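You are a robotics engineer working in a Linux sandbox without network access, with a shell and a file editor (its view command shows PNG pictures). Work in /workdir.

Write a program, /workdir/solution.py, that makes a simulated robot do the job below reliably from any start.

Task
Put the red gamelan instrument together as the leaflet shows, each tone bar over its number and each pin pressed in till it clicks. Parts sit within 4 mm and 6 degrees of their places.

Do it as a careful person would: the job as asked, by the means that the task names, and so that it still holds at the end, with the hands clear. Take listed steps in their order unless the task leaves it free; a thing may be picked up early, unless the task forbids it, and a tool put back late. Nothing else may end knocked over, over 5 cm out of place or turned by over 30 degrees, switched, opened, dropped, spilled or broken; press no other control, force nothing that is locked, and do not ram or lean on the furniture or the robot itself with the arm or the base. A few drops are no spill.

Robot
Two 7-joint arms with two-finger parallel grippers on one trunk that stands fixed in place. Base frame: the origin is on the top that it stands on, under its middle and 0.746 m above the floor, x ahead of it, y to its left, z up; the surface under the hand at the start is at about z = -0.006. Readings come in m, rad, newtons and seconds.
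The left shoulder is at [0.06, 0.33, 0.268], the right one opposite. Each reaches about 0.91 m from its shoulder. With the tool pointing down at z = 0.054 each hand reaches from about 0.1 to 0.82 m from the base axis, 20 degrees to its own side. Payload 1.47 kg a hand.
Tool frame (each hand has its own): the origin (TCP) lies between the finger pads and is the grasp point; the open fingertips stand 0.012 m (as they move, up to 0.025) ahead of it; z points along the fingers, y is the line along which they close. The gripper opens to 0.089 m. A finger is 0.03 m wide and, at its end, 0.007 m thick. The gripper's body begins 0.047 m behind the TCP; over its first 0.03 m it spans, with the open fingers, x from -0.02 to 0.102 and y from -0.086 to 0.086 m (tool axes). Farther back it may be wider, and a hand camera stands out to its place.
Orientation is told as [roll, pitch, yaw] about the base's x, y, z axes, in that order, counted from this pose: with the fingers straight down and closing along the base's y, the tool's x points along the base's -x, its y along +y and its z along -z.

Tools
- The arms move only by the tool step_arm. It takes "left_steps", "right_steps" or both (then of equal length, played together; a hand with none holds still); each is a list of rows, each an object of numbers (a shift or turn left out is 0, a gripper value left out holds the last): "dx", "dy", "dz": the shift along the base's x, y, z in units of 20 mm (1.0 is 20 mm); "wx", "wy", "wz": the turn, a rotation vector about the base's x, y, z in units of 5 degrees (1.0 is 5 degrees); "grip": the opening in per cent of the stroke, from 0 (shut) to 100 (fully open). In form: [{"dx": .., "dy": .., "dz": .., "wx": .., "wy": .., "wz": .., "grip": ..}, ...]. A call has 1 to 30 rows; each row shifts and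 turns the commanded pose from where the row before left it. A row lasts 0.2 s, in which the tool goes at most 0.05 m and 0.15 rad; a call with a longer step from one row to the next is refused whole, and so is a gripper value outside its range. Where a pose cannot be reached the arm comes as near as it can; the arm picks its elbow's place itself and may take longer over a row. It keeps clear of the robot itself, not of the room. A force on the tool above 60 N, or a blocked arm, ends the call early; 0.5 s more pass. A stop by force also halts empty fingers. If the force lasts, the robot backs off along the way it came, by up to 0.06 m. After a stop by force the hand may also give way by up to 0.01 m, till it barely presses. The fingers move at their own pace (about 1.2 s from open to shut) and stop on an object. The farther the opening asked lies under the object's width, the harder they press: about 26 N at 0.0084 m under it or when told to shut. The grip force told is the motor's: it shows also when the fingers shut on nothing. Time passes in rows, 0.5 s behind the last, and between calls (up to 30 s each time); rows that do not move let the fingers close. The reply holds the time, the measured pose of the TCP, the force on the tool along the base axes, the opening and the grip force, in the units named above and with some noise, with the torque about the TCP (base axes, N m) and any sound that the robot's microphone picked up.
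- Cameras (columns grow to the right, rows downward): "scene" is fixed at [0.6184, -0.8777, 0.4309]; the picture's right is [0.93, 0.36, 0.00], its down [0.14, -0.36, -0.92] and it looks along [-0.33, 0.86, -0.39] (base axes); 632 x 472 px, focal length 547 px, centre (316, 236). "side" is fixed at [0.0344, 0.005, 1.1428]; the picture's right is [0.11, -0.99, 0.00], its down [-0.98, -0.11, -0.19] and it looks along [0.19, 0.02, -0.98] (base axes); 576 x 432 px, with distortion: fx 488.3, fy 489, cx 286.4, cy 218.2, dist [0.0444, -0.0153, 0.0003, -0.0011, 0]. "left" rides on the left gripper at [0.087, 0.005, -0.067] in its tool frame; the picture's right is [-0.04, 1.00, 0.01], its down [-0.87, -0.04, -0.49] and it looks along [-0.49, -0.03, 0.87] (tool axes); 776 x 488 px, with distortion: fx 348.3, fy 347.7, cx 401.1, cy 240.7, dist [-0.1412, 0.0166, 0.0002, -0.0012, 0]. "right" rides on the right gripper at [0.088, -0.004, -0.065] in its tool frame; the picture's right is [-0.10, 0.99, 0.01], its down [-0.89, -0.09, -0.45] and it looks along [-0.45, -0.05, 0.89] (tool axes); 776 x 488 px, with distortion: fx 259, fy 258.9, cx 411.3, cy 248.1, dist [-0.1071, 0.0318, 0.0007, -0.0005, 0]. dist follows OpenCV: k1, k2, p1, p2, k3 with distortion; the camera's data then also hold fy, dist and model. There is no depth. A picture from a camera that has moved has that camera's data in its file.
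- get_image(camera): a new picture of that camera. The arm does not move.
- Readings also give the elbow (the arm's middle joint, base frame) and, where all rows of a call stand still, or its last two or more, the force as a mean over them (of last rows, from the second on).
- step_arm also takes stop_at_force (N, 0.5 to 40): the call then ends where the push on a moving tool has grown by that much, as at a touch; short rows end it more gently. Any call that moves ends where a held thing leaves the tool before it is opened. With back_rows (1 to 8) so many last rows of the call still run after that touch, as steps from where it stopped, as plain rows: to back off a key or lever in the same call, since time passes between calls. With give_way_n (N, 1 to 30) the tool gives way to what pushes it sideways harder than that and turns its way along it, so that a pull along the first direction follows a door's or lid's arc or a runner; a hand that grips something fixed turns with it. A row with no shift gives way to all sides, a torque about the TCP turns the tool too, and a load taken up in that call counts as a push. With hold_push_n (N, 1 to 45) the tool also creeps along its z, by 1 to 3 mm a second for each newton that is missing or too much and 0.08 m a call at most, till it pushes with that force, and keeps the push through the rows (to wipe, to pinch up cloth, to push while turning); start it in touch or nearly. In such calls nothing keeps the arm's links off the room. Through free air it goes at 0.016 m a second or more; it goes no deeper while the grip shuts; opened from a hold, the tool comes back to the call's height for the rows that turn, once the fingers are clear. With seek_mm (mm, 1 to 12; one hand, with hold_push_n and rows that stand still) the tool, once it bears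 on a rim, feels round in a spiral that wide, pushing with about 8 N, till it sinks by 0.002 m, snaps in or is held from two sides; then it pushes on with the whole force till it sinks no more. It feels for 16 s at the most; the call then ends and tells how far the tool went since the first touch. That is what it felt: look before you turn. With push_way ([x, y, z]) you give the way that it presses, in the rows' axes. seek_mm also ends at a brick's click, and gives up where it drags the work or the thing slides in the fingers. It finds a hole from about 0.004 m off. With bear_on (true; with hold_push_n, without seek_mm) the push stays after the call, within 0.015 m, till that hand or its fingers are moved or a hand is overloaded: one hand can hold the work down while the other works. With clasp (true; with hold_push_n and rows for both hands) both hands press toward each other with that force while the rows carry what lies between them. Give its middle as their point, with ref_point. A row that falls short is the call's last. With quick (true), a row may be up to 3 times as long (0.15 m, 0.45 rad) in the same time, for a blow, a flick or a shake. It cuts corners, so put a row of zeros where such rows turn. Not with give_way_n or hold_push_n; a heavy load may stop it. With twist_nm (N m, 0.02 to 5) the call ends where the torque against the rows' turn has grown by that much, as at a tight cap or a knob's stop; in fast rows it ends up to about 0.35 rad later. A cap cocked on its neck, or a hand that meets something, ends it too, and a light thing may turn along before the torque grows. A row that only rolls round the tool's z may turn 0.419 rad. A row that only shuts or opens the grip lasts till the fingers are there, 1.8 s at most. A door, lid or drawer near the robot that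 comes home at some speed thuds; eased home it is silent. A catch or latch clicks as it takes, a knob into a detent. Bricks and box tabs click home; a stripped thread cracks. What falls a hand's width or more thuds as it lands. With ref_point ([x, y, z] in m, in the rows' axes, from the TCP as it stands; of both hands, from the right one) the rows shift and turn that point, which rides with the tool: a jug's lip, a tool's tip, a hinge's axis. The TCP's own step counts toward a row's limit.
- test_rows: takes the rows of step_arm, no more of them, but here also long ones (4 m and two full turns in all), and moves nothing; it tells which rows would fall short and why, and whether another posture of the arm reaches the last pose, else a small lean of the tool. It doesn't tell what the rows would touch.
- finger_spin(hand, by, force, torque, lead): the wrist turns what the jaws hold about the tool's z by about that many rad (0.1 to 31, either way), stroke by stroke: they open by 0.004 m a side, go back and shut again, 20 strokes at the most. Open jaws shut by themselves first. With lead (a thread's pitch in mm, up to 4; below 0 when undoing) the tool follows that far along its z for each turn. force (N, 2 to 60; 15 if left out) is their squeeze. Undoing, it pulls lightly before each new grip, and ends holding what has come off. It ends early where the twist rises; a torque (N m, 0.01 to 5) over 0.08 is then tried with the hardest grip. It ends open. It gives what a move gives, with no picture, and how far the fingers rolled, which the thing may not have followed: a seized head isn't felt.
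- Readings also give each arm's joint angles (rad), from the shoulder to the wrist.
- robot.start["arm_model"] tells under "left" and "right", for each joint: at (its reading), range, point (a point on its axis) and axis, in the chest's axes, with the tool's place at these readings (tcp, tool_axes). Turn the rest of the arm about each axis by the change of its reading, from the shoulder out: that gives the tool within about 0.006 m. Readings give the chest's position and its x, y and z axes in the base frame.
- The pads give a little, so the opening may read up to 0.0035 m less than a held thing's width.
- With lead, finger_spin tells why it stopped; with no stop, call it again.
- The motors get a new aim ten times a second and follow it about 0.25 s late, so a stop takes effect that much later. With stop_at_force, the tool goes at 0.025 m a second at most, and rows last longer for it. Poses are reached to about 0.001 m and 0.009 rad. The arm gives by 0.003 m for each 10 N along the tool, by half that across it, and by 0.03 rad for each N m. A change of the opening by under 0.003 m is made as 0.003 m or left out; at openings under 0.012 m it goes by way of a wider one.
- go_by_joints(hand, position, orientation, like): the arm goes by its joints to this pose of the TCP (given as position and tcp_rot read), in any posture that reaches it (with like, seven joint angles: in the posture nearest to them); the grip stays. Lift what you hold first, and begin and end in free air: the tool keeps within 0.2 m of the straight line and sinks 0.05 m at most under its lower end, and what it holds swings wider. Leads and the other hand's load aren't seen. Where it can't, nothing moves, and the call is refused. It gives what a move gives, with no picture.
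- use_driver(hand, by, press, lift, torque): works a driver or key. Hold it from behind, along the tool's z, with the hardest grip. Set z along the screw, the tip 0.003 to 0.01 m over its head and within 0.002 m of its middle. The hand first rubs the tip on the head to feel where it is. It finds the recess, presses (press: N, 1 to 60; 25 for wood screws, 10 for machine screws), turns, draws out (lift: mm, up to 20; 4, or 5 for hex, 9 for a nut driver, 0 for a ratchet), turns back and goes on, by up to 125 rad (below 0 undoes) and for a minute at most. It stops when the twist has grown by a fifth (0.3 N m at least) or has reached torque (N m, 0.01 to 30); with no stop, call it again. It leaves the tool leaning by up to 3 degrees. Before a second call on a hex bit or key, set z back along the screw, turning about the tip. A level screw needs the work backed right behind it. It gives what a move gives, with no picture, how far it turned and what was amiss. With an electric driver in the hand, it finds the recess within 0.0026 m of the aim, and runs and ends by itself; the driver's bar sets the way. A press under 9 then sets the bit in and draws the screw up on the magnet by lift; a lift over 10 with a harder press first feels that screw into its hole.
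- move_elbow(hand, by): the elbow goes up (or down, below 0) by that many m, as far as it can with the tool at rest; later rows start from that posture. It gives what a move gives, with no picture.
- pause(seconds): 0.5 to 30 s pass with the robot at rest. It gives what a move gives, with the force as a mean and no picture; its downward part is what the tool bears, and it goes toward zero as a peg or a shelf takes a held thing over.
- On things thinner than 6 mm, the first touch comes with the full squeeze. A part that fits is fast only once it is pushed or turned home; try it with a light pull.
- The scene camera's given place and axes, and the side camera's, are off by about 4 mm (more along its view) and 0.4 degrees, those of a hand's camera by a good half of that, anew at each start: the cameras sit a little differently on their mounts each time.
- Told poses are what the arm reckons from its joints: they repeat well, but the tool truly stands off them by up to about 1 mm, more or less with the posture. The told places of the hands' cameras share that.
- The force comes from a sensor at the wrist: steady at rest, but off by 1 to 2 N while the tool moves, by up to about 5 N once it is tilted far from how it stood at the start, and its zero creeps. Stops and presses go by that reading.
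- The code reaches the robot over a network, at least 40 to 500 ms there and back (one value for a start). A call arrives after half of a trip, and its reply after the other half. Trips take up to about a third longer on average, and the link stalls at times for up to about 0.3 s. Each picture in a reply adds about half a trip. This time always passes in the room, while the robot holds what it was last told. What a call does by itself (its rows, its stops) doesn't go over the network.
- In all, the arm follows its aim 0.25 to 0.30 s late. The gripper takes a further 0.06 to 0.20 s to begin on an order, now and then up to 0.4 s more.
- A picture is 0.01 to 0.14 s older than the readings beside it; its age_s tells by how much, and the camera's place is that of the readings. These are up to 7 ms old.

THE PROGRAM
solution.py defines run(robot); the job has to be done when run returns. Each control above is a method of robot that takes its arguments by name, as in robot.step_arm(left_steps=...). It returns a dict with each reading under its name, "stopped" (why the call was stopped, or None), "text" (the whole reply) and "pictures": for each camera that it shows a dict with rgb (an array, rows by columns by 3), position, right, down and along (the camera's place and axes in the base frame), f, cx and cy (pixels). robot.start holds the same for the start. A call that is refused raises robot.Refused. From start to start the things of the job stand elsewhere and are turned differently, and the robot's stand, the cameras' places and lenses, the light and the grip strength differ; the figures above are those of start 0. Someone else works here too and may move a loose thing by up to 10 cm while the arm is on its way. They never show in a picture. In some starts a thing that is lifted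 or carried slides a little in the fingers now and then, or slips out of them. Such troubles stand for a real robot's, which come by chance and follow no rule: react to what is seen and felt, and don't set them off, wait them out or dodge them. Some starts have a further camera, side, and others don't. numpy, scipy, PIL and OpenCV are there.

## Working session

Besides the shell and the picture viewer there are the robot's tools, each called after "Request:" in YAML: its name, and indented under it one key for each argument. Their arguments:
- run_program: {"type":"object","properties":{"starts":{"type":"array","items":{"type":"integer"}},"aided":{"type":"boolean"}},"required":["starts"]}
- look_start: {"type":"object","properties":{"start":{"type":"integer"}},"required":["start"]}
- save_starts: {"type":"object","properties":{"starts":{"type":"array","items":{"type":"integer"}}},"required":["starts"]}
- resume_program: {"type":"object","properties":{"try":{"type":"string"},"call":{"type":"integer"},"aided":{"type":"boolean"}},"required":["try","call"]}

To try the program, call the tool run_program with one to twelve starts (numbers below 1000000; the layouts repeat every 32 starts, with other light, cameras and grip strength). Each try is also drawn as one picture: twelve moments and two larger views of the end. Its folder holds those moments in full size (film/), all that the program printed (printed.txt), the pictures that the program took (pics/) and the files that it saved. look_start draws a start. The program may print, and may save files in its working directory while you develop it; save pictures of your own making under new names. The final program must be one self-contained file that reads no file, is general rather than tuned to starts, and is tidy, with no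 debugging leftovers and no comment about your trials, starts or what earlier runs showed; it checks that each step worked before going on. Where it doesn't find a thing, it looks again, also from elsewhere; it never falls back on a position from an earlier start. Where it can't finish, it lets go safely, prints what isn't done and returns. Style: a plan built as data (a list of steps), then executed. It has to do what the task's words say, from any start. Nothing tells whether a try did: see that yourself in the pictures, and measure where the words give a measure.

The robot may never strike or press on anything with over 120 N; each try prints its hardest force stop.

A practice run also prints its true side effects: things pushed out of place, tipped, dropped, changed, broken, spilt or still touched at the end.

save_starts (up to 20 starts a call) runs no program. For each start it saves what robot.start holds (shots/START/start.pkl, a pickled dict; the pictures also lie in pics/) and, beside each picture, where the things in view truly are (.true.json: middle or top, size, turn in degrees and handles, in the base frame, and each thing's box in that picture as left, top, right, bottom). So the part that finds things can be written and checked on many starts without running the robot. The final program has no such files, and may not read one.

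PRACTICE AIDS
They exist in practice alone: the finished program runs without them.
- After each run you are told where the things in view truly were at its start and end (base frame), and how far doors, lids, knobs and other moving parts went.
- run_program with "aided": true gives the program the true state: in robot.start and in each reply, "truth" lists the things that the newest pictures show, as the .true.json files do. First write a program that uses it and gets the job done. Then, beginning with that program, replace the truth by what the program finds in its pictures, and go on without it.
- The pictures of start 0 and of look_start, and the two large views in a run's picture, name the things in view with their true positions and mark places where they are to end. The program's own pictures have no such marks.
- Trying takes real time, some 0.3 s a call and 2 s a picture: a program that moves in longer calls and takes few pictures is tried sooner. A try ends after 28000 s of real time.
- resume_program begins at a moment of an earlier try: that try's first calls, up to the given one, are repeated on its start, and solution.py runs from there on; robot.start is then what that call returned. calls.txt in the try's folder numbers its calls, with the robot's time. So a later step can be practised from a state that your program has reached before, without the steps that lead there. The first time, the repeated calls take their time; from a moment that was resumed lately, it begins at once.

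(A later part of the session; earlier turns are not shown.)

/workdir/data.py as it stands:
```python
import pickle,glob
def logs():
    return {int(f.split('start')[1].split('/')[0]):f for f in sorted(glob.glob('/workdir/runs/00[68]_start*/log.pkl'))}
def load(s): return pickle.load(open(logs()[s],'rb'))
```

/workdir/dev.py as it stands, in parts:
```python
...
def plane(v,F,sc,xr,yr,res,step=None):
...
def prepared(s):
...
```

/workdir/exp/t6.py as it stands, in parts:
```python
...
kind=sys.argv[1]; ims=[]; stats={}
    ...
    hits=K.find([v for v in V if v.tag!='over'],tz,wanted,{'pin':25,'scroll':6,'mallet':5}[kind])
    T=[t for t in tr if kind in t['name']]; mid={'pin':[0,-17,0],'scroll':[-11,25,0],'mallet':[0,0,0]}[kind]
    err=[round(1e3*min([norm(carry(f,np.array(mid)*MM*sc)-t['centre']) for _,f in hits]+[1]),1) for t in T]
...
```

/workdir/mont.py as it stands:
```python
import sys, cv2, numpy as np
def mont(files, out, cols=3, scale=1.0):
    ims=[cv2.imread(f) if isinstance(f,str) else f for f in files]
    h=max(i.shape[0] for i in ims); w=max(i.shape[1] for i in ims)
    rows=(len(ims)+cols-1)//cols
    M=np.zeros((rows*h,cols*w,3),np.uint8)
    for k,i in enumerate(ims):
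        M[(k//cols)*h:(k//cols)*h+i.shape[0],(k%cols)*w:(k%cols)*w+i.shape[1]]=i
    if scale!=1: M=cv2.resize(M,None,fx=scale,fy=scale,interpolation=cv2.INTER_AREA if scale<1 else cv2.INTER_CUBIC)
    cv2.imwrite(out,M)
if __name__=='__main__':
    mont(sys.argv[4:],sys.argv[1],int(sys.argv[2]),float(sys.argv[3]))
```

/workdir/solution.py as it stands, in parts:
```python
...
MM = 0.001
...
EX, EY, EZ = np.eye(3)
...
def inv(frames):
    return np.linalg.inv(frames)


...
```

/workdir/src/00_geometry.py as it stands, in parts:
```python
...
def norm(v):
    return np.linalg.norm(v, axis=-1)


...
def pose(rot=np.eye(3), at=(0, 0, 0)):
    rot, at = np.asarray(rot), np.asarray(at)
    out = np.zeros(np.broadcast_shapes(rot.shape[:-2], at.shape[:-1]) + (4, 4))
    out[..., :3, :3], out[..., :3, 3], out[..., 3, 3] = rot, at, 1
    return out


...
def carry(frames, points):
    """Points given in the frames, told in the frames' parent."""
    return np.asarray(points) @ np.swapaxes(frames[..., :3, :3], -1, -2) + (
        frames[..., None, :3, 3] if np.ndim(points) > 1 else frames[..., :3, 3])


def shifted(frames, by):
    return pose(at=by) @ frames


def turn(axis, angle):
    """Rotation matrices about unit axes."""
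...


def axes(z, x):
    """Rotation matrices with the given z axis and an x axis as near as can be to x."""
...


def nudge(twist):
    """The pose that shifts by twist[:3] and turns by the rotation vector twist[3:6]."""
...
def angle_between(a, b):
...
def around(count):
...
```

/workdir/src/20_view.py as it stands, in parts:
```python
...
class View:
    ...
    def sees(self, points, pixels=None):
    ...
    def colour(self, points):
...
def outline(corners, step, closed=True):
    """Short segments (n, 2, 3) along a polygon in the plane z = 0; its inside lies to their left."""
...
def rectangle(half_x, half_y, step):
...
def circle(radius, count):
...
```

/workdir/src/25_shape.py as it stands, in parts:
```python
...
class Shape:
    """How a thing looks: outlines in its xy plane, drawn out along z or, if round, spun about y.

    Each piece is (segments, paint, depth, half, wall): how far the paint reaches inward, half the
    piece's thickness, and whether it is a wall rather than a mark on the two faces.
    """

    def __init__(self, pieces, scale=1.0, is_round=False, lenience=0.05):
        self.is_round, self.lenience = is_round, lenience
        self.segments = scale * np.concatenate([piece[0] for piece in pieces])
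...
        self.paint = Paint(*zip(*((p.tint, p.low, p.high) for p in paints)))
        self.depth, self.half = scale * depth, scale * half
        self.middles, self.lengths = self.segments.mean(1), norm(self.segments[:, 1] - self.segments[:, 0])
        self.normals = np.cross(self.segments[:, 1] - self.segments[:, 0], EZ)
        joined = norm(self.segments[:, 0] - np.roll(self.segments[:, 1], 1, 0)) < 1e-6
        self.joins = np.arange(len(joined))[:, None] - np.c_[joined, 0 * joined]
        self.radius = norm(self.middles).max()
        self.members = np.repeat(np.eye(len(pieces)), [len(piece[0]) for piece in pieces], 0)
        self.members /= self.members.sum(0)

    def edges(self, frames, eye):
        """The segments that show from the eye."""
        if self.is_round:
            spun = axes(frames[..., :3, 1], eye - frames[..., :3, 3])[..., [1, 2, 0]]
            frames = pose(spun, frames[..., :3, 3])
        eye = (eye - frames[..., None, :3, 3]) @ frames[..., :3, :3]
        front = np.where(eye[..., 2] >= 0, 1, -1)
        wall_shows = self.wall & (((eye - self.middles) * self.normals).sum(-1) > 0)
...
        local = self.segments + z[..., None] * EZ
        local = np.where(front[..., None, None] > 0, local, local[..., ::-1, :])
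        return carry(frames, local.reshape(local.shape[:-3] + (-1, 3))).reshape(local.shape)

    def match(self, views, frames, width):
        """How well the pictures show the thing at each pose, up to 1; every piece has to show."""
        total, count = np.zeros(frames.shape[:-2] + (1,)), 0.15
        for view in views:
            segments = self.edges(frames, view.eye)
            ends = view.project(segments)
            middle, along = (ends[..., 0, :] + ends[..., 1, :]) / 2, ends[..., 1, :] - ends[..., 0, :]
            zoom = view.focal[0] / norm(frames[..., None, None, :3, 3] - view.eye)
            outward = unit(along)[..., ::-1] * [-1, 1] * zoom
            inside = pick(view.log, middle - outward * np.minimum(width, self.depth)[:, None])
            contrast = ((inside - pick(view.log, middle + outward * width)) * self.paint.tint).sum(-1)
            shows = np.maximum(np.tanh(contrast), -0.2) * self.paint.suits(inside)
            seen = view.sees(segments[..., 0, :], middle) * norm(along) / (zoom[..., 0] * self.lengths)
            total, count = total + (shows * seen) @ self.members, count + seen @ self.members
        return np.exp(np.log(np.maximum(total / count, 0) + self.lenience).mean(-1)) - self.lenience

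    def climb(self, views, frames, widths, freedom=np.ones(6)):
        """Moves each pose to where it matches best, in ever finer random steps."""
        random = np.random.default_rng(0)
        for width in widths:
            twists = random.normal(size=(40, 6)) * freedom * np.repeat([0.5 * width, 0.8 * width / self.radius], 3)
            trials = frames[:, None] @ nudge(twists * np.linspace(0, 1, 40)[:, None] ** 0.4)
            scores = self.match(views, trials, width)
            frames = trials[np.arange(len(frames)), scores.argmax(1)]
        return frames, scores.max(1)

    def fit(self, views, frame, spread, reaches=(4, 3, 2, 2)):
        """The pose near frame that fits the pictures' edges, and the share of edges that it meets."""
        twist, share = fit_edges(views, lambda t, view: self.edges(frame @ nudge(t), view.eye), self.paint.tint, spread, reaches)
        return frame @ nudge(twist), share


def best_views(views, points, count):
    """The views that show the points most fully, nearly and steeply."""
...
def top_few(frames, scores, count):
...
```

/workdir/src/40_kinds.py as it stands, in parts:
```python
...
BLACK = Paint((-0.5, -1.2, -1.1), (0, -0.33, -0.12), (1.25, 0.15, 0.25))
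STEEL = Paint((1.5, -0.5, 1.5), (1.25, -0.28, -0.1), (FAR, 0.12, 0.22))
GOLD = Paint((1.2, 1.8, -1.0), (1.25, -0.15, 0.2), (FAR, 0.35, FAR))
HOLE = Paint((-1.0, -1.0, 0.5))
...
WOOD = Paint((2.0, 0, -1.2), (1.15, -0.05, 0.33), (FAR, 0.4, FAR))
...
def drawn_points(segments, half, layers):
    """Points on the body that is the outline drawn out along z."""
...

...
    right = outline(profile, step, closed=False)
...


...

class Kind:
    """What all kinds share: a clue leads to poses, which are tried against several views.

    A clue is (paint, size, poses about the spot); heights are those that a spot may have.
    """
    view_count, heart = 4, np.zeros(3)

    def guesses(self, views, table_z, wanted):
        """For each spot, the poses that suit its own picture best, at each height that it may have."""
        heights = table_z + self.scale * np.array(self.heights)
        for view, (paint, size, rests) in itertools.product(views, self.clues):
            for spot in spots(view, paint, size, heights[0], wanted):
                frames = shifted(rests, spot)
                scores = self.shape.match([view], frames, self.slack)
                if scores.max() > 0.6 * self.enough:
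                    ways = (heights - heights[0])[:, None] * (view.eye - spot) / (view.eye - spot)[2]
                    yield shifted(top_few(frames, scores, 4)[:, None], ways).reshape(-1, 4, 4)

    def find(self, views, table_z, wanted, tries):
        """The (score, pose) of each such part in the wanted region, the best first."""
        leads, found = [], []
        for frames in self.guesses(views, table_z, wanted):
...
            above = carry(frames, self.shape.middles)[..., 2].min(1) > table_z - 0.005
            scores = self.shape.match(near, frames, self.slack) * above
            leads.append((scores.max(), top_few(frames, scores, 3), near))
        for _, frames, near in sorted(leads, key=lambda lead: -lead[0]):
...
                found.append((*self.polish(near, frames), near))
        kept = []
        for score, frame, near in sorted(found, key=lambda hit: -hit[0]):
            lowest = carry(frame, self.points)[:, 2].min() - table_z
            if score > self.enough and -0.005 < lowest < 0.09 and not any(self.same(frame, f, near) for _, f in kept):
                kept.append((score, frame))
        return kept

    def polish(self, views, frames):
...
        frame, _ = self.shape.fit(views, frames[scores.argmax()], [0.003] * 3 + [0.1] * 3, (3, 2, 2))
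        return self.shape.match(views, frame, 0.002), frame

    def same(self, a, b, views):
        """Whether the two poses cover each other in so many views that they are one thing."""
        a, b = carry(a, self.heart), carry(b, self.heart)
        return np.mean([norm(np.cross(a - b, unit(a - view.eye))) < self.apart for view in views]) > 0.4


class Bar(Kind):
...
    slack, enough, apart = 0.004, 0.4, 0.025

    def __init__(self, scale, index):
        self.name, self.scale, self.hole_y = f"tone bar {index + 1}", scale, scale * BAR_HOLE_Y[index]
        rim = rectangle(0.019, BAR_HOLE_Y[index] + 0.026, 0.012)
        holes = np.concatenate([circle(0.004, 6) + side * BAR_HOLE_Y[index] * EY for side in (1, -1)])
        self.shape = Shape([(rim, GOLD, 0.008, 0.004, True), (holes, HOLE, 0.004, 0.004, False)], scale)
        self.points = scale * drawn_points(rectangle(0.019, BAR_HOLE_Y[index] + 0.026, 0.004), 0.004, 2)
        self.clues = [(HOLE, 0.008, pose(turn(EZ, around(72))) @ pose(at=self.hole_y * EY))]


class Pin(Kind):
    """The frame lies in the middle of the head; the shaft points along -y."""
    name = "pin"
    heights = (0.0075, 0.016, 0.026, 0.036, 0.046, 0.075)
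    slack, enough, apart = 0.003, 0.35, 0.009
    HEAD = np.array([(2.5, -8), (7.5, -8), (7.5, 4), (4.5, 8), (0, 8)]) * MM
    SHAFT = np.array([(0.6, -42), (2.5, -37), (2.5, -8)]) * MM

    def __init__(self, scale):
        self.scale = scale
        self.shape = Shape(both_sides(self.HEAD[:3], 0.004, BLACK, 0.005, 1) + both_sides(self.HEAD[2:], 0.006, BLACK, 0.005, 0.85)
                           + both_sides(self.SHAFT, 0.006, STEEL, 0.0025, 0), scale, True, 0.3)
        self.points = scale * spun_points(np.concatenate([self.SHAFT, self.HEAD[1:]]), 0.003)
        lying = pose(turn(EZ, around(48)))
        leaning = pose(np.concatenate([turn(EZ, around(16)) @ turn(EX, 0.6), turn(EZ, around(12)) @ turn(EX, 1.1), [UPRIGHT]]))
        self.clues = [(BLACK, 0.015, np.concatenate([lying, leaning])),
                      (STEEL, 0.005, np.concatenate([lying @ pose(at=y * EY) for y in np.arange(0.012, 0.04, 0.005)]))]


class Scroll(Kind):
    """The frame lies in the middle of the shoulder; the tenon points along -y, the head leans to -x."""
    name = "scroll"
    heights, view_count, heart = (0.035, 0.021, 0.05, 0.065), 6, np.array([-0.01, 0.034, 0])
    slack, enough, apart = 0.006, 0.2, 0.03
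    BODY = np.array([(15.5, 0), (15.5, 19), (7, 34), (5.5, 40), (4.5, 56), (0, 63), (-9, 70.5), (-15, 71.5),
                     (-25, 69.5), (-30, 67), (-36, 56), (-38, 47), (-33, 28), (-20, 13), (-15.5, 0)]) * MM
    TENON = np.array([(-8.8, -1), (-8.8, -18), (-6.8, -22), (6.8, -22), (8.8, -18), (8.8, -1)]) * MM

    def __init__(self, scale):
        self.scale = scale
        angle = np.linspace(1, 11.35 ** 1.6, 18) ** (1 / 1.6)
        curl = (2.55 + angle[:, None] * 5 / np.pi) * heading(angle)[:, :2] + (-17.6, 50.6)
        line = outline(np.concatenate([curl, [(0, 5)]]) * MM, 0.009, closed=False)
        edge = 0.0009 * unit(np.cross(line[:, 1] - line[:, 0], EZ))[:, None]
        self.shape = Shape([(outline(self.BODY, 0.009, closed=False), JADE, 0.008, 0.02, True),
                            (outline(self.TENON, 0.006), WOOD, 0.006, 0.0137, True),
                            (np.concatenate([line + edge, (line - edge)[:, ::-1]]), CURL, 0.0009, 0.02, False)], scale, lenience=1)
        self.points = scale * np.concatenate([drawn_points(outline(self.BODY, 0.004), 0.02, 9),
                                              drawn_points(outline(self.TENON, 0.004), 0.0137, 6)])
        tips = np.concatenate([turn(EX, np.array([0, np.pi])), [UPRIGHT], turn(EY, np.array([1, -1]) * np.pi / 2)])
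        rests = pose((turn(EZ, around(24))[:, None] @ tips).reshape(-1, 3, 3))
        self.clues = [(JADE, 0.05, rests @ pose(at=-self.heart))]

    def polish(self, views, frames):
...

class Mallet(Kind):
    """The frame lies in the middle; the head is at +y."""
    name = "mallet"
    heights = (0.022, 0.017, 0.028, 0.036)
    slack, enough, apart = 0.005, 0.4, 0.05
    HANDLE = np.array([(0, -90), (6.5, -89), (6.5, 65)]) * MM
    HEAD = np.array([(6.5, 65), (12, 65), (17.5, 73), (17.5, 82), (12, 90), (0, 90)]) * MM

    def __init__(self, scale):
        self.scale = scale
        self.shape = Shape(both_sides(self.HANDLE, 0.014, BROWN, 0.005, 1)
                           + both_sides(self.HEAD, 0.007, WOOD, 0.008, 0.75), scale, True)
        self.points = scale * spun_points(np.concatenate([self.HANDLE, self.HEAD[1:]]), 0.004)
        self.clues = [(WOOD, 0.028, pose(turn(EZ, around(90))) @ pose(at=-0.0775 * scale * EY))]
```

View /workdir/v/a.png

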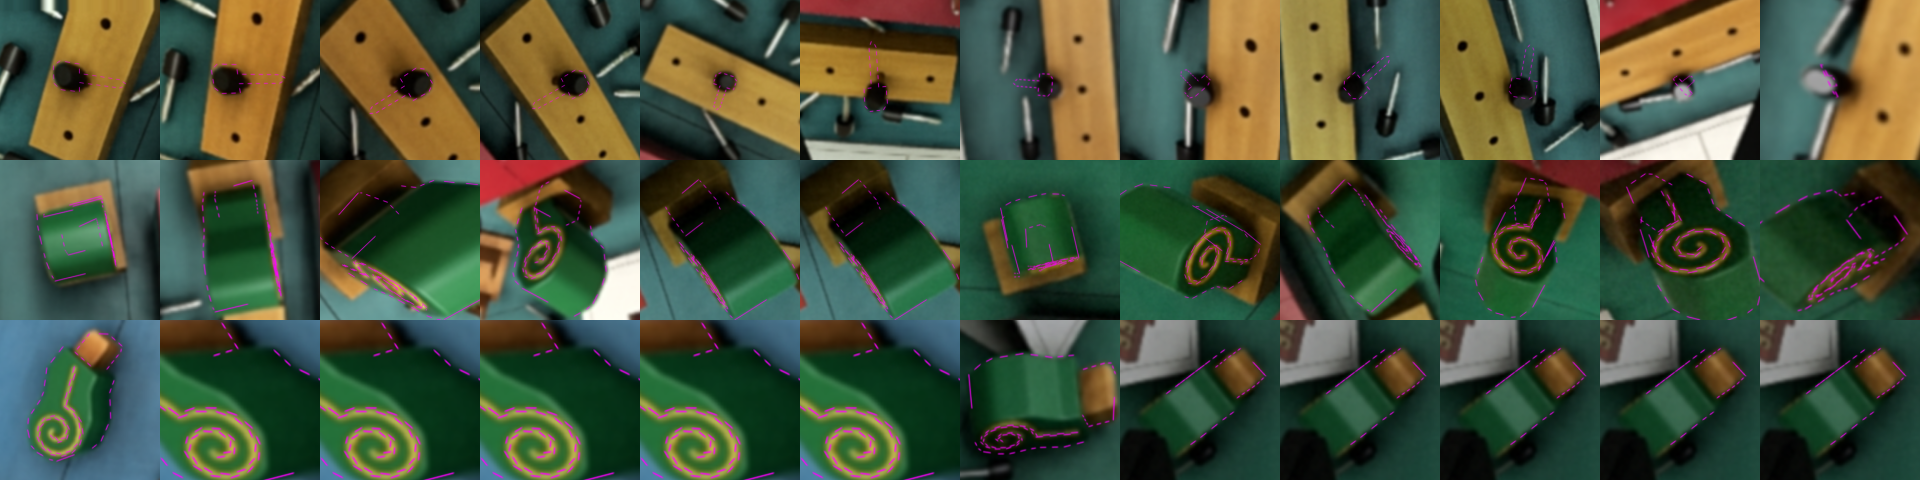

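```bash
cd /workdir && python3 - <<'E'
s=open('src/25_shape.py').read()
s=s.replace('''        paints, depth, half, self.wall = (np.array([p[k] for p in pieces for _ in p[0]]) for k in range(1, 5))
''','''        paints, depth, self.wall = (np.array([p[k] for p in pieces for _ in p[0]]) for k in (1, 2, 4))
        half = np.concatenate([np.broadcast_to(p[3], p[0].shape[:2]) for p in pieces])
''')
s=s.replace("z = (self.half * np.where(wall_shows, -front, front))[..., self.joins]","z = self.half * np.where(wall_shows, -front, front)[..., self.joins]")
open('src/25_shape.py','w').write(s)
s=open('src/40_kinds.py').read()
s=s.replace('''def both_sides(profile, step, paint, depth):
    """The two pieces of a round shape that a half profile gives."""
    right = outline(profile, step, closed=False)
    return [(segments, paint, depth, 0, False) for segments in (right, right[:, ::-1] * [-1, 1, 1])]
''','''def both_sides(profile, step, paint, depth, bulge):
    """The two pieces of a round shape that a half profile gives; seen aslant, its ends bulge."""
    right = outline(profile, step, closed=False)
    return [(side, paint, depth, bulge * np.sqrt(np.max(side[..., 0] ** 2) - side[..., 0] ** 2), True)
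            for side in (right, right[::-1, ::-1] * [-1, 1, 1])]
''')
s=s.replace("self.HEAD[:3], 0.006, BLACK, 0.005)","self.HEAD[:3], 0.004, BLACK, 0.005, 1)").replace("self.HEAD[2:], 0.006, BLACK, 0.005)","self.HEAD[2:], 0.006, BLACK, 0.005, 0.85)").replace("STEEL, 0.0025)","STEEL, 0.0025, 0)")
s=s.replace("BROWN, 0.005)","BROWN, 0.005, 1)").replace("WOOD, 0.008), scale, True","WOOD, 0.008, 0.75), scale, True")
i=s.index('    def variants(self, frames):\n        """A scroll'); j=s.index('\n\nclass Mallet')
s=s[:i]+'''    def polish(self, views, frames):
        """A scroll may lean any way, and looks much alike when turned round: all turns are tried, twice."""
        turns = np.concatenate([self.clues[0][2], pose(Rotation.random(500, 0).as_matrix()) @ pose(at=-self.heart)])
        hits = [super().polish(views, frames)]
        for _ in range(2):
            score, frame = max(hits, key=lambda hit: hit[0])
            if 0.5 * self.enough < score < 0.55:
                frames = shifted(turns, carry(frame, self.heart))
                frames = top_few(frames, self.shape.match(views, frames, self.slack), 16)
                frames = top_few(*self.shape.climb(views, frames, [self.slack] * 4), 3)
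                hits += [Kind.polish(self, views, frame[None]) for frame in frames]
        return max(hits, key=lambda hit: hit[0])
'''+s[j:]
s=s.replace('''    def variants(self, frames):
        return frames

''','').replace("self.variants(frames)","frames")
s=s.replace('''        frames = top_few(frames, self.shape.match(views, frames, self.slack), 10)
        frames = top_few(*self.shape.climb(views, frames, [self.slack] * 3), 3)
        frames, scores = self.shape.climb(views, frames, np.geomspace(self.slack, 0.002, 5))
''','''        frames, scores = self.shape.climb(views, frames, np.geomspace(1.2 * self.slack, 0.002, 7))
''')
s=s.replace('''        tried = []
        for _, frames, near in sorted(leads, key=lambda lead: -lead[0]):
            alike = [norm(frames[0, :3, 3] - f[:3, 3]) < 0.008 and angle_between(frames[0], f) < 0.4 for f in tried]
            if near and len(tried) < tries and not any(alike):
                tried.append(frames[0])
''','''        for _, frames, near in sorted(leads, key=lambda lead: -lead[0]):
            known = [score for score, frame, _ in found if near and self.same(frames[0], frame, near)]
            if near and len(found) < tries and len(known) < 2 and max(known, default=0) < 0.65:
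''')
open('src/40_kinds.py','w').write(s)
E
sed -i "s/'scroll':8,/'scroll':6,/" exp/t6.py
(./py exp/t6.py scroll | cut -c1-150 > /tmp/o1) & ./py exp/t6.py pin ; wait; cat /tmp/o1
```

```text
0 [0.82 0.82 0.8  0.72 0.7  0.63 0.53 0.47] [0.7 1.5 0.9 1.2 1.1] 6.5
2 [0.94 0.92 0.82 0.8  0.79 0.67 0.45 0.44 0.37 0.37] [0.6 2.2 1.2 0.6 1.3] 9.0
7 [0.94 0.93 0.82 0.8  0.78 0.72 0.66] [2.  0.2 1.3 2.  1.6] 7.2
9 [0.82 0.8  0.77 0.74 0.7  0.63 0.51 0.41] [0.7 2.2 2.4 1.1 1.2] 6.3
10 [0.92 0.89 0.81 0.77 0.77 0.64 0.41] [40.4  1.1  2.2  2.1  2.1] 5.7
12 [0.95 0.92 0.91 0.87 0.87 0.85 0.83 0.38 0.37 0.37] [1.3 1.4 1.  1.2 1.1] 6.1
14 [0.89 0.87 0.86 0.86 0.76 0.64 0.63 0.44 0.36 0.36] [0.9 2.  0.7 0.7 1.4] 7.0
15 [0.86 0.86 0.79 0.78 0.76 0.74 0.72 0.43] [1.  1.8 0.8 1.1 1.6] 6.1
17 [0.84 0.84 0.81 0.77 0.7  0.67 0.43] [ 1.8 50.8  1.2  1.5  1.5] 6.7
18 [0.93 0.88 0.83 0.83 0.82 0.79 0.75 0.39] [1.5 1.  1.2 0.5 1.6] 6.0
19 [0.93 0.93 0.92 0.87 0.79 0.78 0.57 0.44 0.41 0.39] [1.7 2.3 1.8 1.7 0.9] 7.2
22 [0.93 0.9  0.87 0.84 0.83 0.79 0.69] [0.5 1.8 1.9 1.3 2.1] 7.8
26 [0.93 0.86 0.84 0.8  0.61 0.44 0.39] [ 2.2  3.8  1.6 18.1  2.4] 5.4
28 [0.9  0.86 0.72 0.71 0.65 0.64 0.63 0.41 0.41] [1.  2.2 1.3 0.7 1.3] 6.0
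29 [0.92 0.91 0.86 0.76 0.74 0.67 0.56 0.39] [2.2 3.2 0.8 2.1 0.6] 5.9
31 [0.89 0.88 0.84 0.81 0.79 0.77 0.73] [0.3 1.3 1.7 1.6 1.6] 5.8
0 [0.77 0.39] [2.  9.4] 9.6
2 [0.65 0.57 0.24] [4.7 1.8] 5.8
7 [0.59 0.56] [2.1 1.8] 3.9
9 [0.38] [  0.9 523.8] 11.7
10 [0.76 0.38] [1.4 0.5] 5.2
12 [0.7  0.66 0.26 0.2 ] [0.2 1. ] 5.4
14 [0.73 0.37] [12.2  4.2] 7.2
15 [0.74 0.36] [0.4 1.4] 7.1
17 [0.79 0.53] [1.4 1.8] 10.8
18 [0.73 0.55] [1.1 2.3] 3.0
19 [0.65 0.27] [1.5 2.9] 5.2
22 [0.63 0.57] [2.3 0.8] 1.5
26 [0.66 0.49 0.27] [30.4  2.3] 8.5
28 [0.61 0.51] [0.8 1.6] 8.9
29 [0.65 0.45] [1.  0.9] 7.6
31 [0.66 0.56] [1.1 1.5] 5.1
```

```bash
cd /workdir && python3 - <<'E'
s=open('src/25_shape.py').read()
s=s.replace('''lenience=0.05):
        self.is_round, self.lenience = is_round, lenience''','''lenience=0.05, sunk=None):
        self.is_round, self.lenience = is_round, lenience
        self.sunk = np.array([piece[1] is sunk for piece in pieces])''')
s=s.replace('''a mark on the two faces.
''','''a mark on the two faces. Pieces of the
    sunk paint may be hidden in a hole while the thing stands upright.
''')
s=s.replace('''        return np.exp(np.log(np.maximum(total / count, 0)''','''        credit = 0.4 * self.sunk * (frames[..., 2, 1:2] > 0.8)
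        return np.exp(np.log(np.maximum(total / count, credit)''')
i=s.index('    def climb('); j=s.index('    def fit(')
s=s[:i]+'''    def climb(self, views, frames, widths, freedom=np.ones(6)):
        """Moves each pose to where it matches best, in random steps along the room's axes."""
        random = np.random.default_rng(0)
        for width in widths:
            twists = random.normal(size=(40, 6)) * freedom * np.repeat([0.6 * width, width / self.radius], 3)
            twists *= random.random((40, 6)) < np.linspace(0, 0.7, 40)[:, None] ** 0.5
            pivots = pose(at=carry(frames, self.centre))[:, None]
            trials = pivots @ nudge(twists) @ inv(pivots) @ frames[:, None]
            scores = self.match(views, trials, width)
            frames = trials[np.arange(len(frames)), scores.argmax(1)]
        return frames, scores.max(1)

'''+s[j:]
s=s.replace("        self.radius = norm(self.middles).max()","        self.centre = (self.middles.min(0) + self.middles.max(0)) / 2\n        self.radius = norm(self.middles - self.centre).max()")
open('src/25_shape.py','w').write(s)
s=open('src/40_kinds.py').read()
s=s.replace("scale, True, 0.3)","scale, True, 0.3, STEEL)").replace("scale, lenience=1)","scale, False, 1, WOOD)")
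s=s.replace("if 0.5 * self.enough < score < 0.55:","if 0.7 * self.enough < score < 0.7:").replace("0.006, 0.2, 0.03","0.006, 0.33, 0.03")
open('src/40_kinds.py','w').write(s)
E
(./py exp/t6.py scroll | cut -c1-150 > /tmp/o1) & ./py exp/t6.py pin ; wait; cat /tmp/o1
```

```text
0 [0.82 0.82 0.8  0.71 0.7  0.66 0.53 0.53 0.48 0.42] [0.7 1.5 0.7 1.3 1.4] 6.3
2 [0.94 0.91 0.82 0.79 0.75 0.67 0.41 0.39 0.39 0.39] [0.5 1.6 1.3 0.7 1.3] 6.5
7 [0.94 0.93 0.82 0.82 0.78 0.71 0.66] [2.1 0.8 1.5 1.9 1.8] 6.5
9 [0.83 0.8  0.77 0.73 0.72 0.63 0.52 0.48 0.46] [0.7 0.6 2.4 1.1 1.5] 6.2
10 [0.93 0.92 0.81 0.78 0.77 0.63 0.5  0.45 0.44 0.43] [2.7 1.2 1.7 2.  2.2] 6.0
12 [0.95 0.91 0.91 0.87 0.87 0.85 0.83 0.55 0.55 0.51] [1.3 1.4 1.  1.8 1.3] 6.8
14 [0.89 0.87 0.86 0.86 0.75 0.63 0.63 0.47 0.47 0.44] [0.9 2.  0.7 0.7 1.4] 6.5
15 [0.86 0.86 0.79 0.78 0.74 0.74 0.72 0.45 0.38 0.35] [1.  1.7 1.  1.2 1.6] 6.5
17 [0.84 0.84 0.81 0.77 0.69 0.67 0.48 0.4  0.35] [1.4 3.  0.7 1.8 1.5] 6.8
18 [0.93 0.87 0.84 0.83 0.83 0.79 0.78 0.44 0.43 0.43] [1.4 1.1 0.8 0.5 1.5] 6.5
19 [0.93 0.93 0.89 0.87 0.8  0.78 0.57 0.5  0.49 0.43] [1.6 2.3 2.1 1.7 0.8] 7.0
22 [0.93 0.9  0.87 0.83 0.81 0.8  0.71 0.37 0.36] [0.5 1.9 1.9 1.3 2. ] 6.5
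26 [0.92 0.86 0.83 0.77 0.59 0.48 0.4  0.38 0.38 0.37] [ 2.2  0.6  1.7 19.2  2.4] 6.0
28 [0.9  0.86 0.71 0.71 0.65 0.64 0.63 0.45 0.41 0.38] [1.  2.1 1.3 0.8 1.2] 6.4
29 [0.93 0.91 0.86 0.74 0.67 0.61 0.54 0.5  0.4  0.4 ] [2.2 1.6 0.8 1.4 0.6] 6.5
31 [0.89 0.88 0.83 0.82 0.79 0.77 0.74 0.53 0.49 0.45] [0.4 1.3 1.8 1.7 1.6] 6.5
0 [0.77 0.55] [2.  1.7] 5.2
2 [0.65 0.61] [1.9 2.4] 7.5
7 [0.59 0.56] [2.  1.8] 6.5
9 [0.5  0.34] [ 1.8 26.5] 8.0
10 [0.79 0.53] [1.7 0.6] 6.4
12 [0.7  0.66] [0.6 1. ] 3.0
14 [0.77 0.45] [1.2 2. ] 4.8
15 [0.74 0.34] [1.9 1.4] 3.5
17 [0.78 0.53] [1.3 1.9] 5.4
18 [0.73 0.57] [1.1 1.5] 4.3
19 [0.66 0.42] [1.4 3.9] 6.5
22 [0.63 0.57] [2.3 0.9] 6.6
26 [0.66 0.38] [32.3  2.4] 4.4
28 [0.61 0.51] [0.8 1.6] 8.2
29 [0.65 0.61] [1.1 0.9] 6.1
31 [0.66 0.56] [1.  1.6] 6.2
```

```bash
cd /workdir && python3 - <<'E'
s=open('src/40_kinds.py').read()
i=s.index('    def find('); j=s.index('    def same(')
s=s[:i]+'''    def find(self, views, table_z, wanted, tries):
        """The parts of this kind in the wanted region, the clearest first."""
        leads, found, kept = [], [], []
        for frames in self.guesses(views, table_z, wanted):
            near = best_views(views, carry(frames[0], self.shape.middles), self.view_count)
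            above = carry(frames, self.shape.middles)[..., 2].min(1) > table_z - 0.005
            scores = self.shape.match(near, frames, self.slack) * above
            leads.append((scores.max(), top_few(frames, scores, 3), near))
        for _, frames, near in sorted(leads, key=lambda lead: -lead[0]):
            known = [part.score for part in found if near and self.same(frames[0], part.frame, near)]
            if near and len(found) < tries and len(known) < 2 and max(known, default=0) < 0.65:
                found.append(self.polish(near, frames))
        for part in sorted(found, key=lambda part: -part.score):
            rests = -0.005 < part.points[:, 2].min() - table_z < 0.09
            if part.score > self.enough and rests and not any(self.same(part.frame, k.frame, part.views) for k in kept):
                kept.append(part)
        return kept

    def polish(self, views, frames):
        frames, scores = self.shape.climb(views, frames, np.geomspace(1.2 * self.slack, 0.002, 7))
        frame, _ = self.shape.fit(views, frames[scores.argmax()], [0.003] * 3 + [0.1] * 3, (3, 2, 2))
        return Part(self, frame, self.shape.match(views, frame, 0.002), views)

'''+s[j:]
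s=s.replace('''class Kind:''','''class Part:
    """A part as it was last seen."""

    def __init__(self, kind, frame, score=1.0, views=()):
        self.kind, self.frame, self.score, self.views = kind, frame, score, views

    @property
    def points(self):
        return carry(self.frame, self.kind.points)

    @property
    def centre(self):
        return carry(self.frame, self.kind.shape.centre)


def clearest(parts):
    return max(parts, key=lambda part: part.score)


class Kind:''')
s=s.replace('''            score, frame = max(hits, key=lambda hit: hit[0])
            if 0.7 * self.enough < score < 0.7:
                frames = shifted(turns, carry(frame, self.heart))''','''            if 0.7 * self.enough < clearest(hits).score < 0.7:
                frames = shifted(turns, carry(clearest(hits).frame, self.heart))''').replace("return max(hits, key=lambda hit: hit[0])","return clearest(hits)")
s=s.replace('''    def __init__(self, scale, index):
''','''    def __init__(self, scale, index, family):
        self.family = family
        self.digit = cv2.putText(np.zeros((120, 90), np.uint8), str(index + 1), (10, 96), cv2.FONT_HERSHEY_SIMPLEX, 3.5, 255, 10)
''')
s=s.replace('''pose(at=self.hole_y * EY))]
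''','''pose(at=self.hole_y * EY))]

    def polish(self, views, frames):
        """Tells the bars apart by their length, counted from the hole that gave the clue."""
        frame = top_few(*self.shape.climb(views, frames, [self.slack] * 3), 1)[0]
        trials = [(bar, frame @ pose(at=side * (bar.hole_y - self.hole_y) * EY)) for bar in self.family for side in (1, -1)]
        trials.sort(key=lambda trial: -trial[0].shape.match(views, trial[1], self.slack))
        part = clearest([Kind.polish(bar, views, frame[None]) for bar, frame in trials[:3]])
        part.frame = max((part.frame, part.frame @ pose(turn(EZ, np.pi))), key=lambda f: part.kind.reads(views, f))
        return part

    def reads(self, views, frame):
        """How well the number on the bar reads with +y as its top."""
        across, up = np.meshgrid(np.linspace(-0.014, 0.014, 90), np.linspace(0.0187, -0.0187, 120))
        points = carry(frame, self.scale * np.stack([across, up, np.full_like(up, 0.004)], -1))
        inks = [view.colour(points) @ (0.7 * BLUE - RED) for view in views if view.sees(points).mean() > 0.9]
        return sum(np.mean((ink - ink.mean()) * self.digit) / (ink.std() + 0.02) for ink in inks)
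''')
open('src/40_kinds.py','w').write(s)
E
sed -i "s/^    T=\[t for t in tr if kind/    hits=[(p.score,p.frame) for p in hits]\n&/" exp/t6.py
cat > exp/t8.py <<'E'
from dev import *
ims=[]
for s in ([int(a) for a in sys.argv[1:]] or sorted(logs())):
    V,tr,F,sc=prepared(s); tz=F[2,3]-0.0555*sc; t0=time.time()
    fam=[]; fam+= [Bar(sc,i,fam) for i in range(7)]
    wanted=lambda p:(np.abs(p[:,1]-F[1,3])<0.66)&(np.abs(p[:,0]-F[0,3])<0.46)
    hits=fam[3].find([v for v in V if v.tag!='over'],tz,wanted,20); out=[]
    for p in sorted(hits,key=lambda p:p.kind.name):
        i=fam.index(p.kind); t=tr[1+i]; d=(np.degrees(np.arctan2(p.frame[1,0],p.frame[0,0]))-t['yaw']+180)%360-180
        out.append(f"{i+1}:{p.score:.2f}/{norm(p.centre-t['centre'])*1e3:.0f}/{d:.0f}")
        if s==0 and len(ims)<14: ims+=[plane(p.views[0],p.frame@pose(at=.004*EZ),sc,(-14,14),(-18.7,18.7),28/90)[:120,:90],np.dstack([p.kind.digit]*3)]
    print(s,*out,round(time.time()-t0,1),flush=True)
if ims: mont(ims,'v/a.png',14)
E
./py exp/t8.py 0 2 7 9 10 12 14 15 > /tmp/o1 & ./py exp/t8.py 17 18 19 22 26 28 29 31; wait; cat /tmp/o1
```

```text
17 1:0.75/1/0 1:0.42/380/162 2:0.77/0/-0 3:0.78/2/-0 4:0.76/1/0 4:0.55/124/-10 4:0.50/307/57 4:0.42/402/149 4:0.41/572/156 5:0.78/1/0 5:0.66/878/157 6.1
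18 1:0.53/2/0 2:0.68/4/-0 2:0.55/177/-2 3:0.72/1/-0 4:0.66/1/-0 4:0.52/687/-44 4:0.47/72/169 4:0.44/80/169 6:0.77/1/-0 7:0.79/2/0 7:0.58/127/-173 5.1
19 1:0.64/1/180 2:0.74/1/0 3:0.79/1/0 4:0.72/1/-0 5:0.69/1/0 5:0.43/869/-173 6:0.65/1/0 7:0.61/1/179 5.2
22 1:0.68/1/-180 1:0.45/489/102 2:0.73/4/-179 2:0.47/438/8 3:0.50/3/-0 3:0.40/55/105 4:0.80/2/-0 4:0.57/140/159 5:0.74/1/-1 6:0.78/1/0 6:0.45/381/-3 6:0.41/475/177 7:0.41/413/-150 5.3
26 1:0.84/2/0 1:0.41/696/-151 2:0.86/3/-0 2:0.57/620/-131 3:0.79/3/0 4:0.85/3/-0 4:0.64/606/32 4:0.44/82/-15 5:0.83/5/0 5:0.48/218/27 6:0.46/711/-106 7:0.74/3/-180 7:0.46/51/112 5.4
28 1:0.79/1/180 1:0.45/444/159 1:0.45/477/-21 2:0.71/1/0 2:0.53/143/-178 3:0.77/1/-0 3:0.51/286/-113 4:0.70/1/0 4:0.59/133/8 5:0.78/1/0 6:0.73/1/-0 7:0.72/1/-0 6.2
29 1:0.80/1/0 1:0.49/390/0 1:0.44/457/84 2:0.69/1/0 2:0.57/682/-151 3:0.75/1/0 4:0.82/1/0 4:0.65/133/178 5:0.78/1/-0 6:0.82/3/-1 6:0.44/379/18 6:0.43/740/-162 7:0.76/1/-0 5.8
31 1:0.83/2/-180 3:0.76/3/-0 3:0.59/807/8 4:0.85/3/-0 4:0.49/846/-160 4:0.43/42/-57 5:0.80/2/-0 5:0.44/237/175 6:0.44/504/171 7:0.61/24/-1 7:0.42/472/-178 5.6
0 1:0.79/2/-0 1:0.52/114/2 2:0.63/5/0 2:0.56/182/-177 3:0.77/2/-0 4:0.79/1/1 4:0.43/47/-63 5:0.71/5/0 5:0.45/78/-168 5:0.42/862/-168 6:0.72/1/1 6:0.43/807/-177 7:0.82/2/0 4.9
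2 1:0.80/3/1 2:0.80/2/-0 3:0.56/6/0 4:0.76/2/1 4:0.59/681/-23 4:0.47/739/-23 4:0.43/815/-24 5:0.81/3/-0 6:0.74/2/0 6:0.43/424/169 7:0.83/2/1 6.1
7 1:0.70/3/180 2:0.63/2/0 2:0.52/701/14 3:0.81/1/-0 4:0.77/1/0 4:0.42/829/-95 5:0.68/1/0 5:0.41/751/-171 6:0.68/2/-0 6:0.42/89/177 7:0.78/1/1 4.6
9 1:0.88/2/1 1:0.48/70/-3 2:0.85/1/0 3:0.87/1/0 4:0.81/1/-0 4:0.63/650/-4 4:0.51/152/135 4:0.43/718/172 5:0.87/1/1 5:0.55/669/8 6:0.42/129/180 7:0.85/1/-0 7:0.66/116/2 5.2
10 1:0.85/2/0 1:0.44/388/163 2:0.62/6/-0 2:0.61/127/11 3:0.43/274/-93 4:0.78/1/0 5:0.81/2/-0 5:0.50/126/-175 5:0.47/720/178 6:0.45/836/11 7:0.72/22/7 5.3
12 1:0.77/1/-180 1:0.51/494/-157 1:0.44/519/111 1:0.42/437/-158 2:0.51/4/0 2:0.44/513/-151 3:0.75/1/0 4:0.81/1/0 4:0.41/59/90 5:0.70/3/0 5:0.50/810/92 5:0.40/94/1 6:0.76/1/0 7:0.76/1/-1 5.6
14 1:0.76/2/0 1:0.41/382/12 2:0.75/2/-0 3:0.86/0/-0 3:0.43/252/106 4:0.72/1/-0 4:0.45/231/-173 5:0.63/1/0 6:0.79/3/-180 7:0.66/154/174 7:0.41/152/-9 6.3
15 1:0.80/1/180 1:0.51/675/-140 2:0.77/0/0 3:0.69/2/0 4:0.79/1/-0 5:0.76/1/0 5:0.45/674/-150 5:0.41/751/-145 6:0.74/1/180 6:0.42/740/-136 7:0.82/1/-1 7:0.64/110/179 5.9
```

View /workdir/v/a.png

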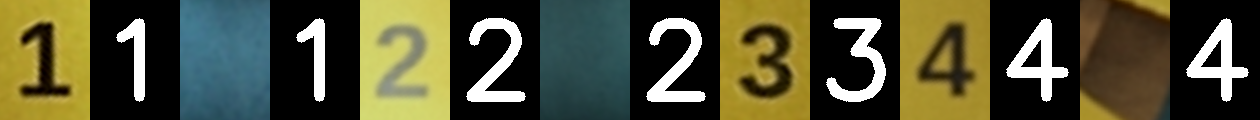

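```bash
cd /workdir && python3 - <<'E'
s=open('src/40_kinds.py').read()
i=s.index('class Bar(Kind)'); j=s.index('class Pin(Kind)')
s=s[:i]+'''class Bar(Kind):
    """The frame lies in the middle; the number reads with +y as its top."""
    heights = (0.025, 0.004, 0.045, 0.063)
    slack, enough, apart = 0.004, 0.35, 0.025
    NUMBERS = [[(-5, 7), (1, 11), (1, -10), (-5, -10), (7, -10)],
               [(-6, 7), (-2, 10.5), (3, 10), (6, 6), (4, 1), (-4, -6), (-6, -10), (7, -10)],
               [(-6, 7), (-1, 10.5), (5, 8), (5, 3), (-1, 0.5), (6, -3), (6, -7), (0, -10), (-6, -7)],
               [(8, -5), (-8, -5), (3, 11), (3.5, -11)],
               [(6, 10.5), (-4, 10.5), (-5, 1), (1, 3), (6, 0), (6, -6), (0, -10), (-6, -7)],
               [(5, 8), (0, 10.5), (-5, 6), (-6, -3), (-2, -10), (4, -9), (6, -4), (3, 2), (-5, 0)],
               [(-7, 10.5), (6, 10.5), (0, -1), (-2, -11)]]

    def __init__(self, scale, index, family):
        self.name, self.scale, self.family = f"tone bar {index + 1}", scale, family
        self.hole_y, half = scale * BAR_HOLE_Y[index], BAR_HOLE_Y[index] + 0.026
        side, end = (outline(line, 0.013, closed=False) for line in ([(0.019, -half), (0.019, half)], [(-0.019, -half), (0.019, -half)]))
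        pieces = [(side, GOLD, 0.008, 0.004, True), (end, GOLD, 0.008, 0.004, True),
                  (circle(0.004, 6) - BAR_HOLE_Y[index] * EY, HOLE, 0.004, 0.004, False)]
        pieces += [(segments * [-1, -1, 1], *rest) for segments, *rest in pieces]
        self.shape, self.rough = Shape(pieces, scale), Shape(pieces[:4], scale)
        self.points = scale * drawn_points(rectangle(0.019, half, 0.004), 0.004, 2)
        self.clues = [(HOLE, 0.008, pose(turn(EZ, around(72))) @ pose(at=self.hole_y * EY))]
        self.number = scale * (outline(np.array(self.NUMBERS[index]) * MM, MM, closed=False).mean(1) + 0.004 * EZ)

    def polish(self, views, frames):
        """Tells the bars apart by their length, counted from the hole that gave the clue."""
        frame = top_few(*self.rough.climb(views, frames, [self.slack] * 3), 1)[0]
        trials = [(bar, frame @ pose(at=(bar.hole_y - self.hole_y) * EY)) for bar in self.family]
        trials.sort(key=lambda trial: -trial[0].shape.match(views, trial[1], self.slack))
        part = clearest([Kind.polish(bar, views, frame[None]) for bar, frame in trials[:3]])
        part.frame = max((part.frame, part.frame @ pose(turn(EZ, np.pi))), key=lambda f: part.kind.ink(views, f))
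        return part

    def ink(self, views, frame):
        """How much ink lies along the strokes of the number."""
        strokes = carry(frame, self.number)
        return sum((view.colour(strokes) @ (0.7 * BLUE - RED)).mean() for view in views if view.sees(frame[:3, 3]))


'''+s[j:]
s=s.replace("scores = self.shape.match([view], frames, self.slack)","scores = self.rough.match([view], frames, self.slack)").replace("scores = self.shape.match(near, frames, self.slack) * above","scores = self.rough.match(near, frames, self.slack) * above")
s=s.replace("        self.shape = Shape(","        self.shape = self.rough = Shape(")
open('src/40_kinds.py','w').write(s)
E
./py exp/t8.py 0 2 7 9 10 12 14 15 > /tmp/o1 & ./py exp/t8.py 17 18 19 22 26 28 29 31 ; wait; cat /tmp/o1
```

```text
17 1:0.69/0/0 2:0.68/3/0 3:0.82/2/-0 4:0.72/1/0 5:0.71/1/0 6:0.80/2/-0 7:0.71/2/180 4.7
18 1:0.64/1/-179 2:0.72/4/180 3:0.73/1/-0 4:0.66/1/-0 5:0.79/5/-0 6:0.69/4/-1 7:0.73/1/-0 4.2
19 1:0.59/1/180 2:0.68/1/0 3:0.79/1/0 4:0.70/1/-0 5:0.72/1/180 6:0.60/1/0 7:0.54/2/179 4.0
22 1:0.64/1/-179 2:0.78/2/0 3:0.60/1/0 4:0.83/2/-0 4:0.37/269/166 5:0.69/1/179 6:0.72/1/-0 7:0.83/4/-0 4.6
26 1:0.75/3/0 2:0.87/3/180 3:0.67/4/0 4:0.85/4/-0 5:0.85/4/-0 6:0.86/3/-180 6:0.42/42/-26 7:0.70/3/-180 7:0.41/772/2 4.1
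28 1:0.75/1/-0 2:0.66/1/1 2:0.43/750/140 3:0.73/1/-0 4:0.62/3/0 5:0.75/1/0 6:0.67/1/-0 7:0.68/1/-0 5.0
29 1:0.76/1/0 2:0.65/1/0 3:0.77/2/-0 4:0.79/1/0 5:0.75/1/-0 7:0.73/1/-0 4.4
31 1:0.82/2/-180 2:0.69/2/0 3:0.74/2/-0 4:0.80/3/-0 4:0.41/100/-163 5:0.74/2/-0 6:0.71/1/-0 7:0.75/3/-1 4.5Traceback (most recent call last):
  File "/workdir/exp/t8.py", line 11, in <module>
    if s==0 and len(ims)<14: ims+=[plane(p.views[0],p.frame@pose(at=.004*EZ),sc,(-14,14),(-18.7,18.7),28/90)[:120,:90],np.dstack([p.kind.digit]*3)]
                                                                                                                                  ^^^^^^^^^^^^
AttributeError: 'Bar' object has no attribute 'digit'
```

```bash
cd /workdir && sed -i '/s==0 and len(ims)/d' exp/t8.py && cat > exp/t9.py <<'E'
from dev import *
acc=[[] for _ in range(7)]; H=[]
for s in (0,9,19,28,29):
    V,tr,F,sc=prepared(s); fam=[]; fam+= [Bar(sc,i,fam) for i in range(7)]
    for i,b in enumerate(fam):
        f=pose(turn(EZ,np.radians(tr[1+i]['yaw'])),tr[1+i]['centre']); p=Kind.polish(b,best_views(V,carry(f,b.shape.middles),4),f[None])
        acc[i].append(plane(p.views[0],p.frame@pose(at=.004*sc*EZ),sc,(-16,16),(-18,18),1/7)); H.append(plane(p.views[0],p.frame@pose(at=.004*sc*EZ+b.hole_y*EY),sc,(-32,32),(-36,36),2/7,5))
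ims=[]
for i in range(7):
    im=np.mean(acc[i],0).astype(np.uint8); im[::35,::3]=255; im[::3,7::35]=255
    cv2.polylines(im,[((np.array(Bar.NUMBERS[i])*[1,-1]+[16,18])*7).astype(np.int32)],False,(255,0,255)); ims.append(im)
mont(ims+[np.mean(H,0).astype(np.uint8)],'v/a.png',8)
E
./py exp/t9.py
```

```text
(no output)
```

View /workdir/v/a.png

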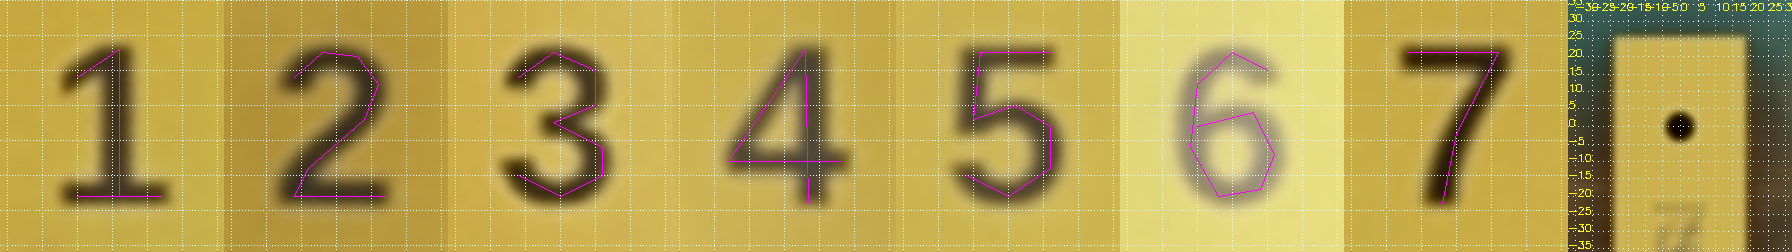

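```bash
cd /workdir && cat > exp/t9.py <<'E'
from dev import *
ims=[]
for s,i in ((19,0),(19,4),(26,1),(31,0),(17,6)):
    V,tr,F,sc=prepared(s); fam=[]; fam+= [Bar(sc,k,fam) for k in range(7)]; b=fam[i]; V=[v for v in V if v.tag!='over']
    f=pose(turn(EZ,np.radians(tr[1+i]['yaw'])),tr[1+i]['centre']); p=Kind.polish(b,best_views(V,carry(f,b.shape.middles),4),f[None])
    for v in p.views:
        print(s,i,v.colour(carry(p.frame,b.number)).mean(0),v.colour(carry(p.frame,b.number*[-1,-1,1])).mean(0))
        ims.append(plane(v,p.frame@pose(at=.004*sc*EZ),sc,(-16,16),(-18,18),1/3))
mont(ims,'v/a.png',18)
E
./py exp/t9.py
```

```text
19 0 [5.225 5.063 4.831] [5.273 5.107 4.816]
19 0 [4.759 4.367 3.594] [4.89  4.532 3.834]
19 0 [4.615 4.139 3.257] [4.818 4.403 3.64 ]
19 4 [4.895 4.676 4.251] [5.101 4.909 4.484]
19 4 [4.843 4.467 3.648] [4.851 4.475 3.65 ]
19 4 [4.748 4.374 3.585] [4.89  4.547 3.829]
26 1 [4.553 4.308 3.059] [4.765 4.549 3.408]
26 1 [4.693 4.538 3.577] [4.893 4.755 3.898]
31 0 [4.466 4.036 3.262] [4.78  4.404 3.701]
31 0 [4.357 3.781 2.853] [4.579 4.08  3.212]
31 0 [4.746 4.32  3.444] [4.991 4.624 3.897]
17 6 [4.588 4.229 3.259] [4.931 4.639 3.835]
17 6 [4.876 4.641 3.842] [5.157 4.961 4.29 ]
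17 6 [4.592 4.266 3.414] [4.917 4.661 3.916]
```

View /workdir/v/a.png

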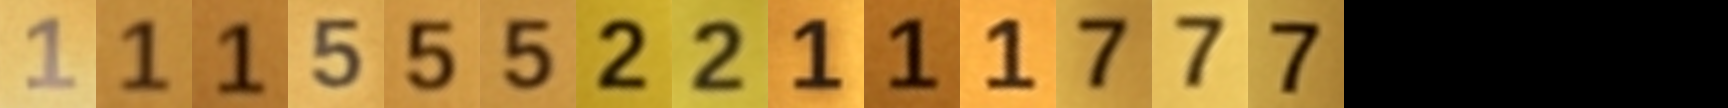

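```bash
cd /workdir && python3 - <<'E'
s=open('src/40_kinds.py').read()
s=s.replace("return sum((view.colour(strokes) @ (0.7 * BLUE - RED)).mean() for","return -sum(view.colour(strokes)[:, :2].mean() for")
s=s.replace("(1.25, -0.15, 0.2), (FAR, 0.35, FAR))","(1.25, -0.15, 0.2), (FAR, 0.48, FAR))")
open('src/40_kinds.py','w').write(s)
E
./py exp/t8.py 0 2 7 9 10 12 14 15 > /tmp/o1 & ./py exp/t8.py 17 18 19 22 26 28 29 31 >/tmp/o2; wait; cat /tmp/o1 /tmp/o2 | sed -E 's/([1-7]):0\.[5-9][0-9]\/[0-4]\/-?[01] /\1 /g'
```

```text
0 1 2:0.71/5/-180 3 4 5 6 6:0.35/119/-114 7 4.2
2 1 2 3:0.61/5/0 4 5 6 7 7:0.38/60/-4 5.5
7 1 2 3 4 5 6 7 4.4
9 1 2 2:0.38/711/-40 3 4 5 6 7 4.2
10 1 2 3 4 5 6 4.5
12 1 2 3 4 5 5:0.39/811/91 6 7 4.9
14 1 2 3 4 5 6 7 5.4
15 1 2 3 4 5 6 7 7:0.37/803/76 5.0
17 1 2 3 4 5 6 7 5.1
18 1 2 3 4 5:0.79/5/-0 6:0.69/5/-0 7 4.7
19 1 2 3 4 5 6 7 4.5
22 1:0.56/3/-180 2 3 4 4:0.39/268/166 5 6 7 4.7
26 1 2 3 4 5 6 6:0.42/42/154 7 7:0.41/772/2 4.2
28 1 2 3 4 5 6 7 5.3
29 1 2 3 4 5 7 4.7
31 1 2 3 4 4:0.42/101/17 5 6 4.6
```

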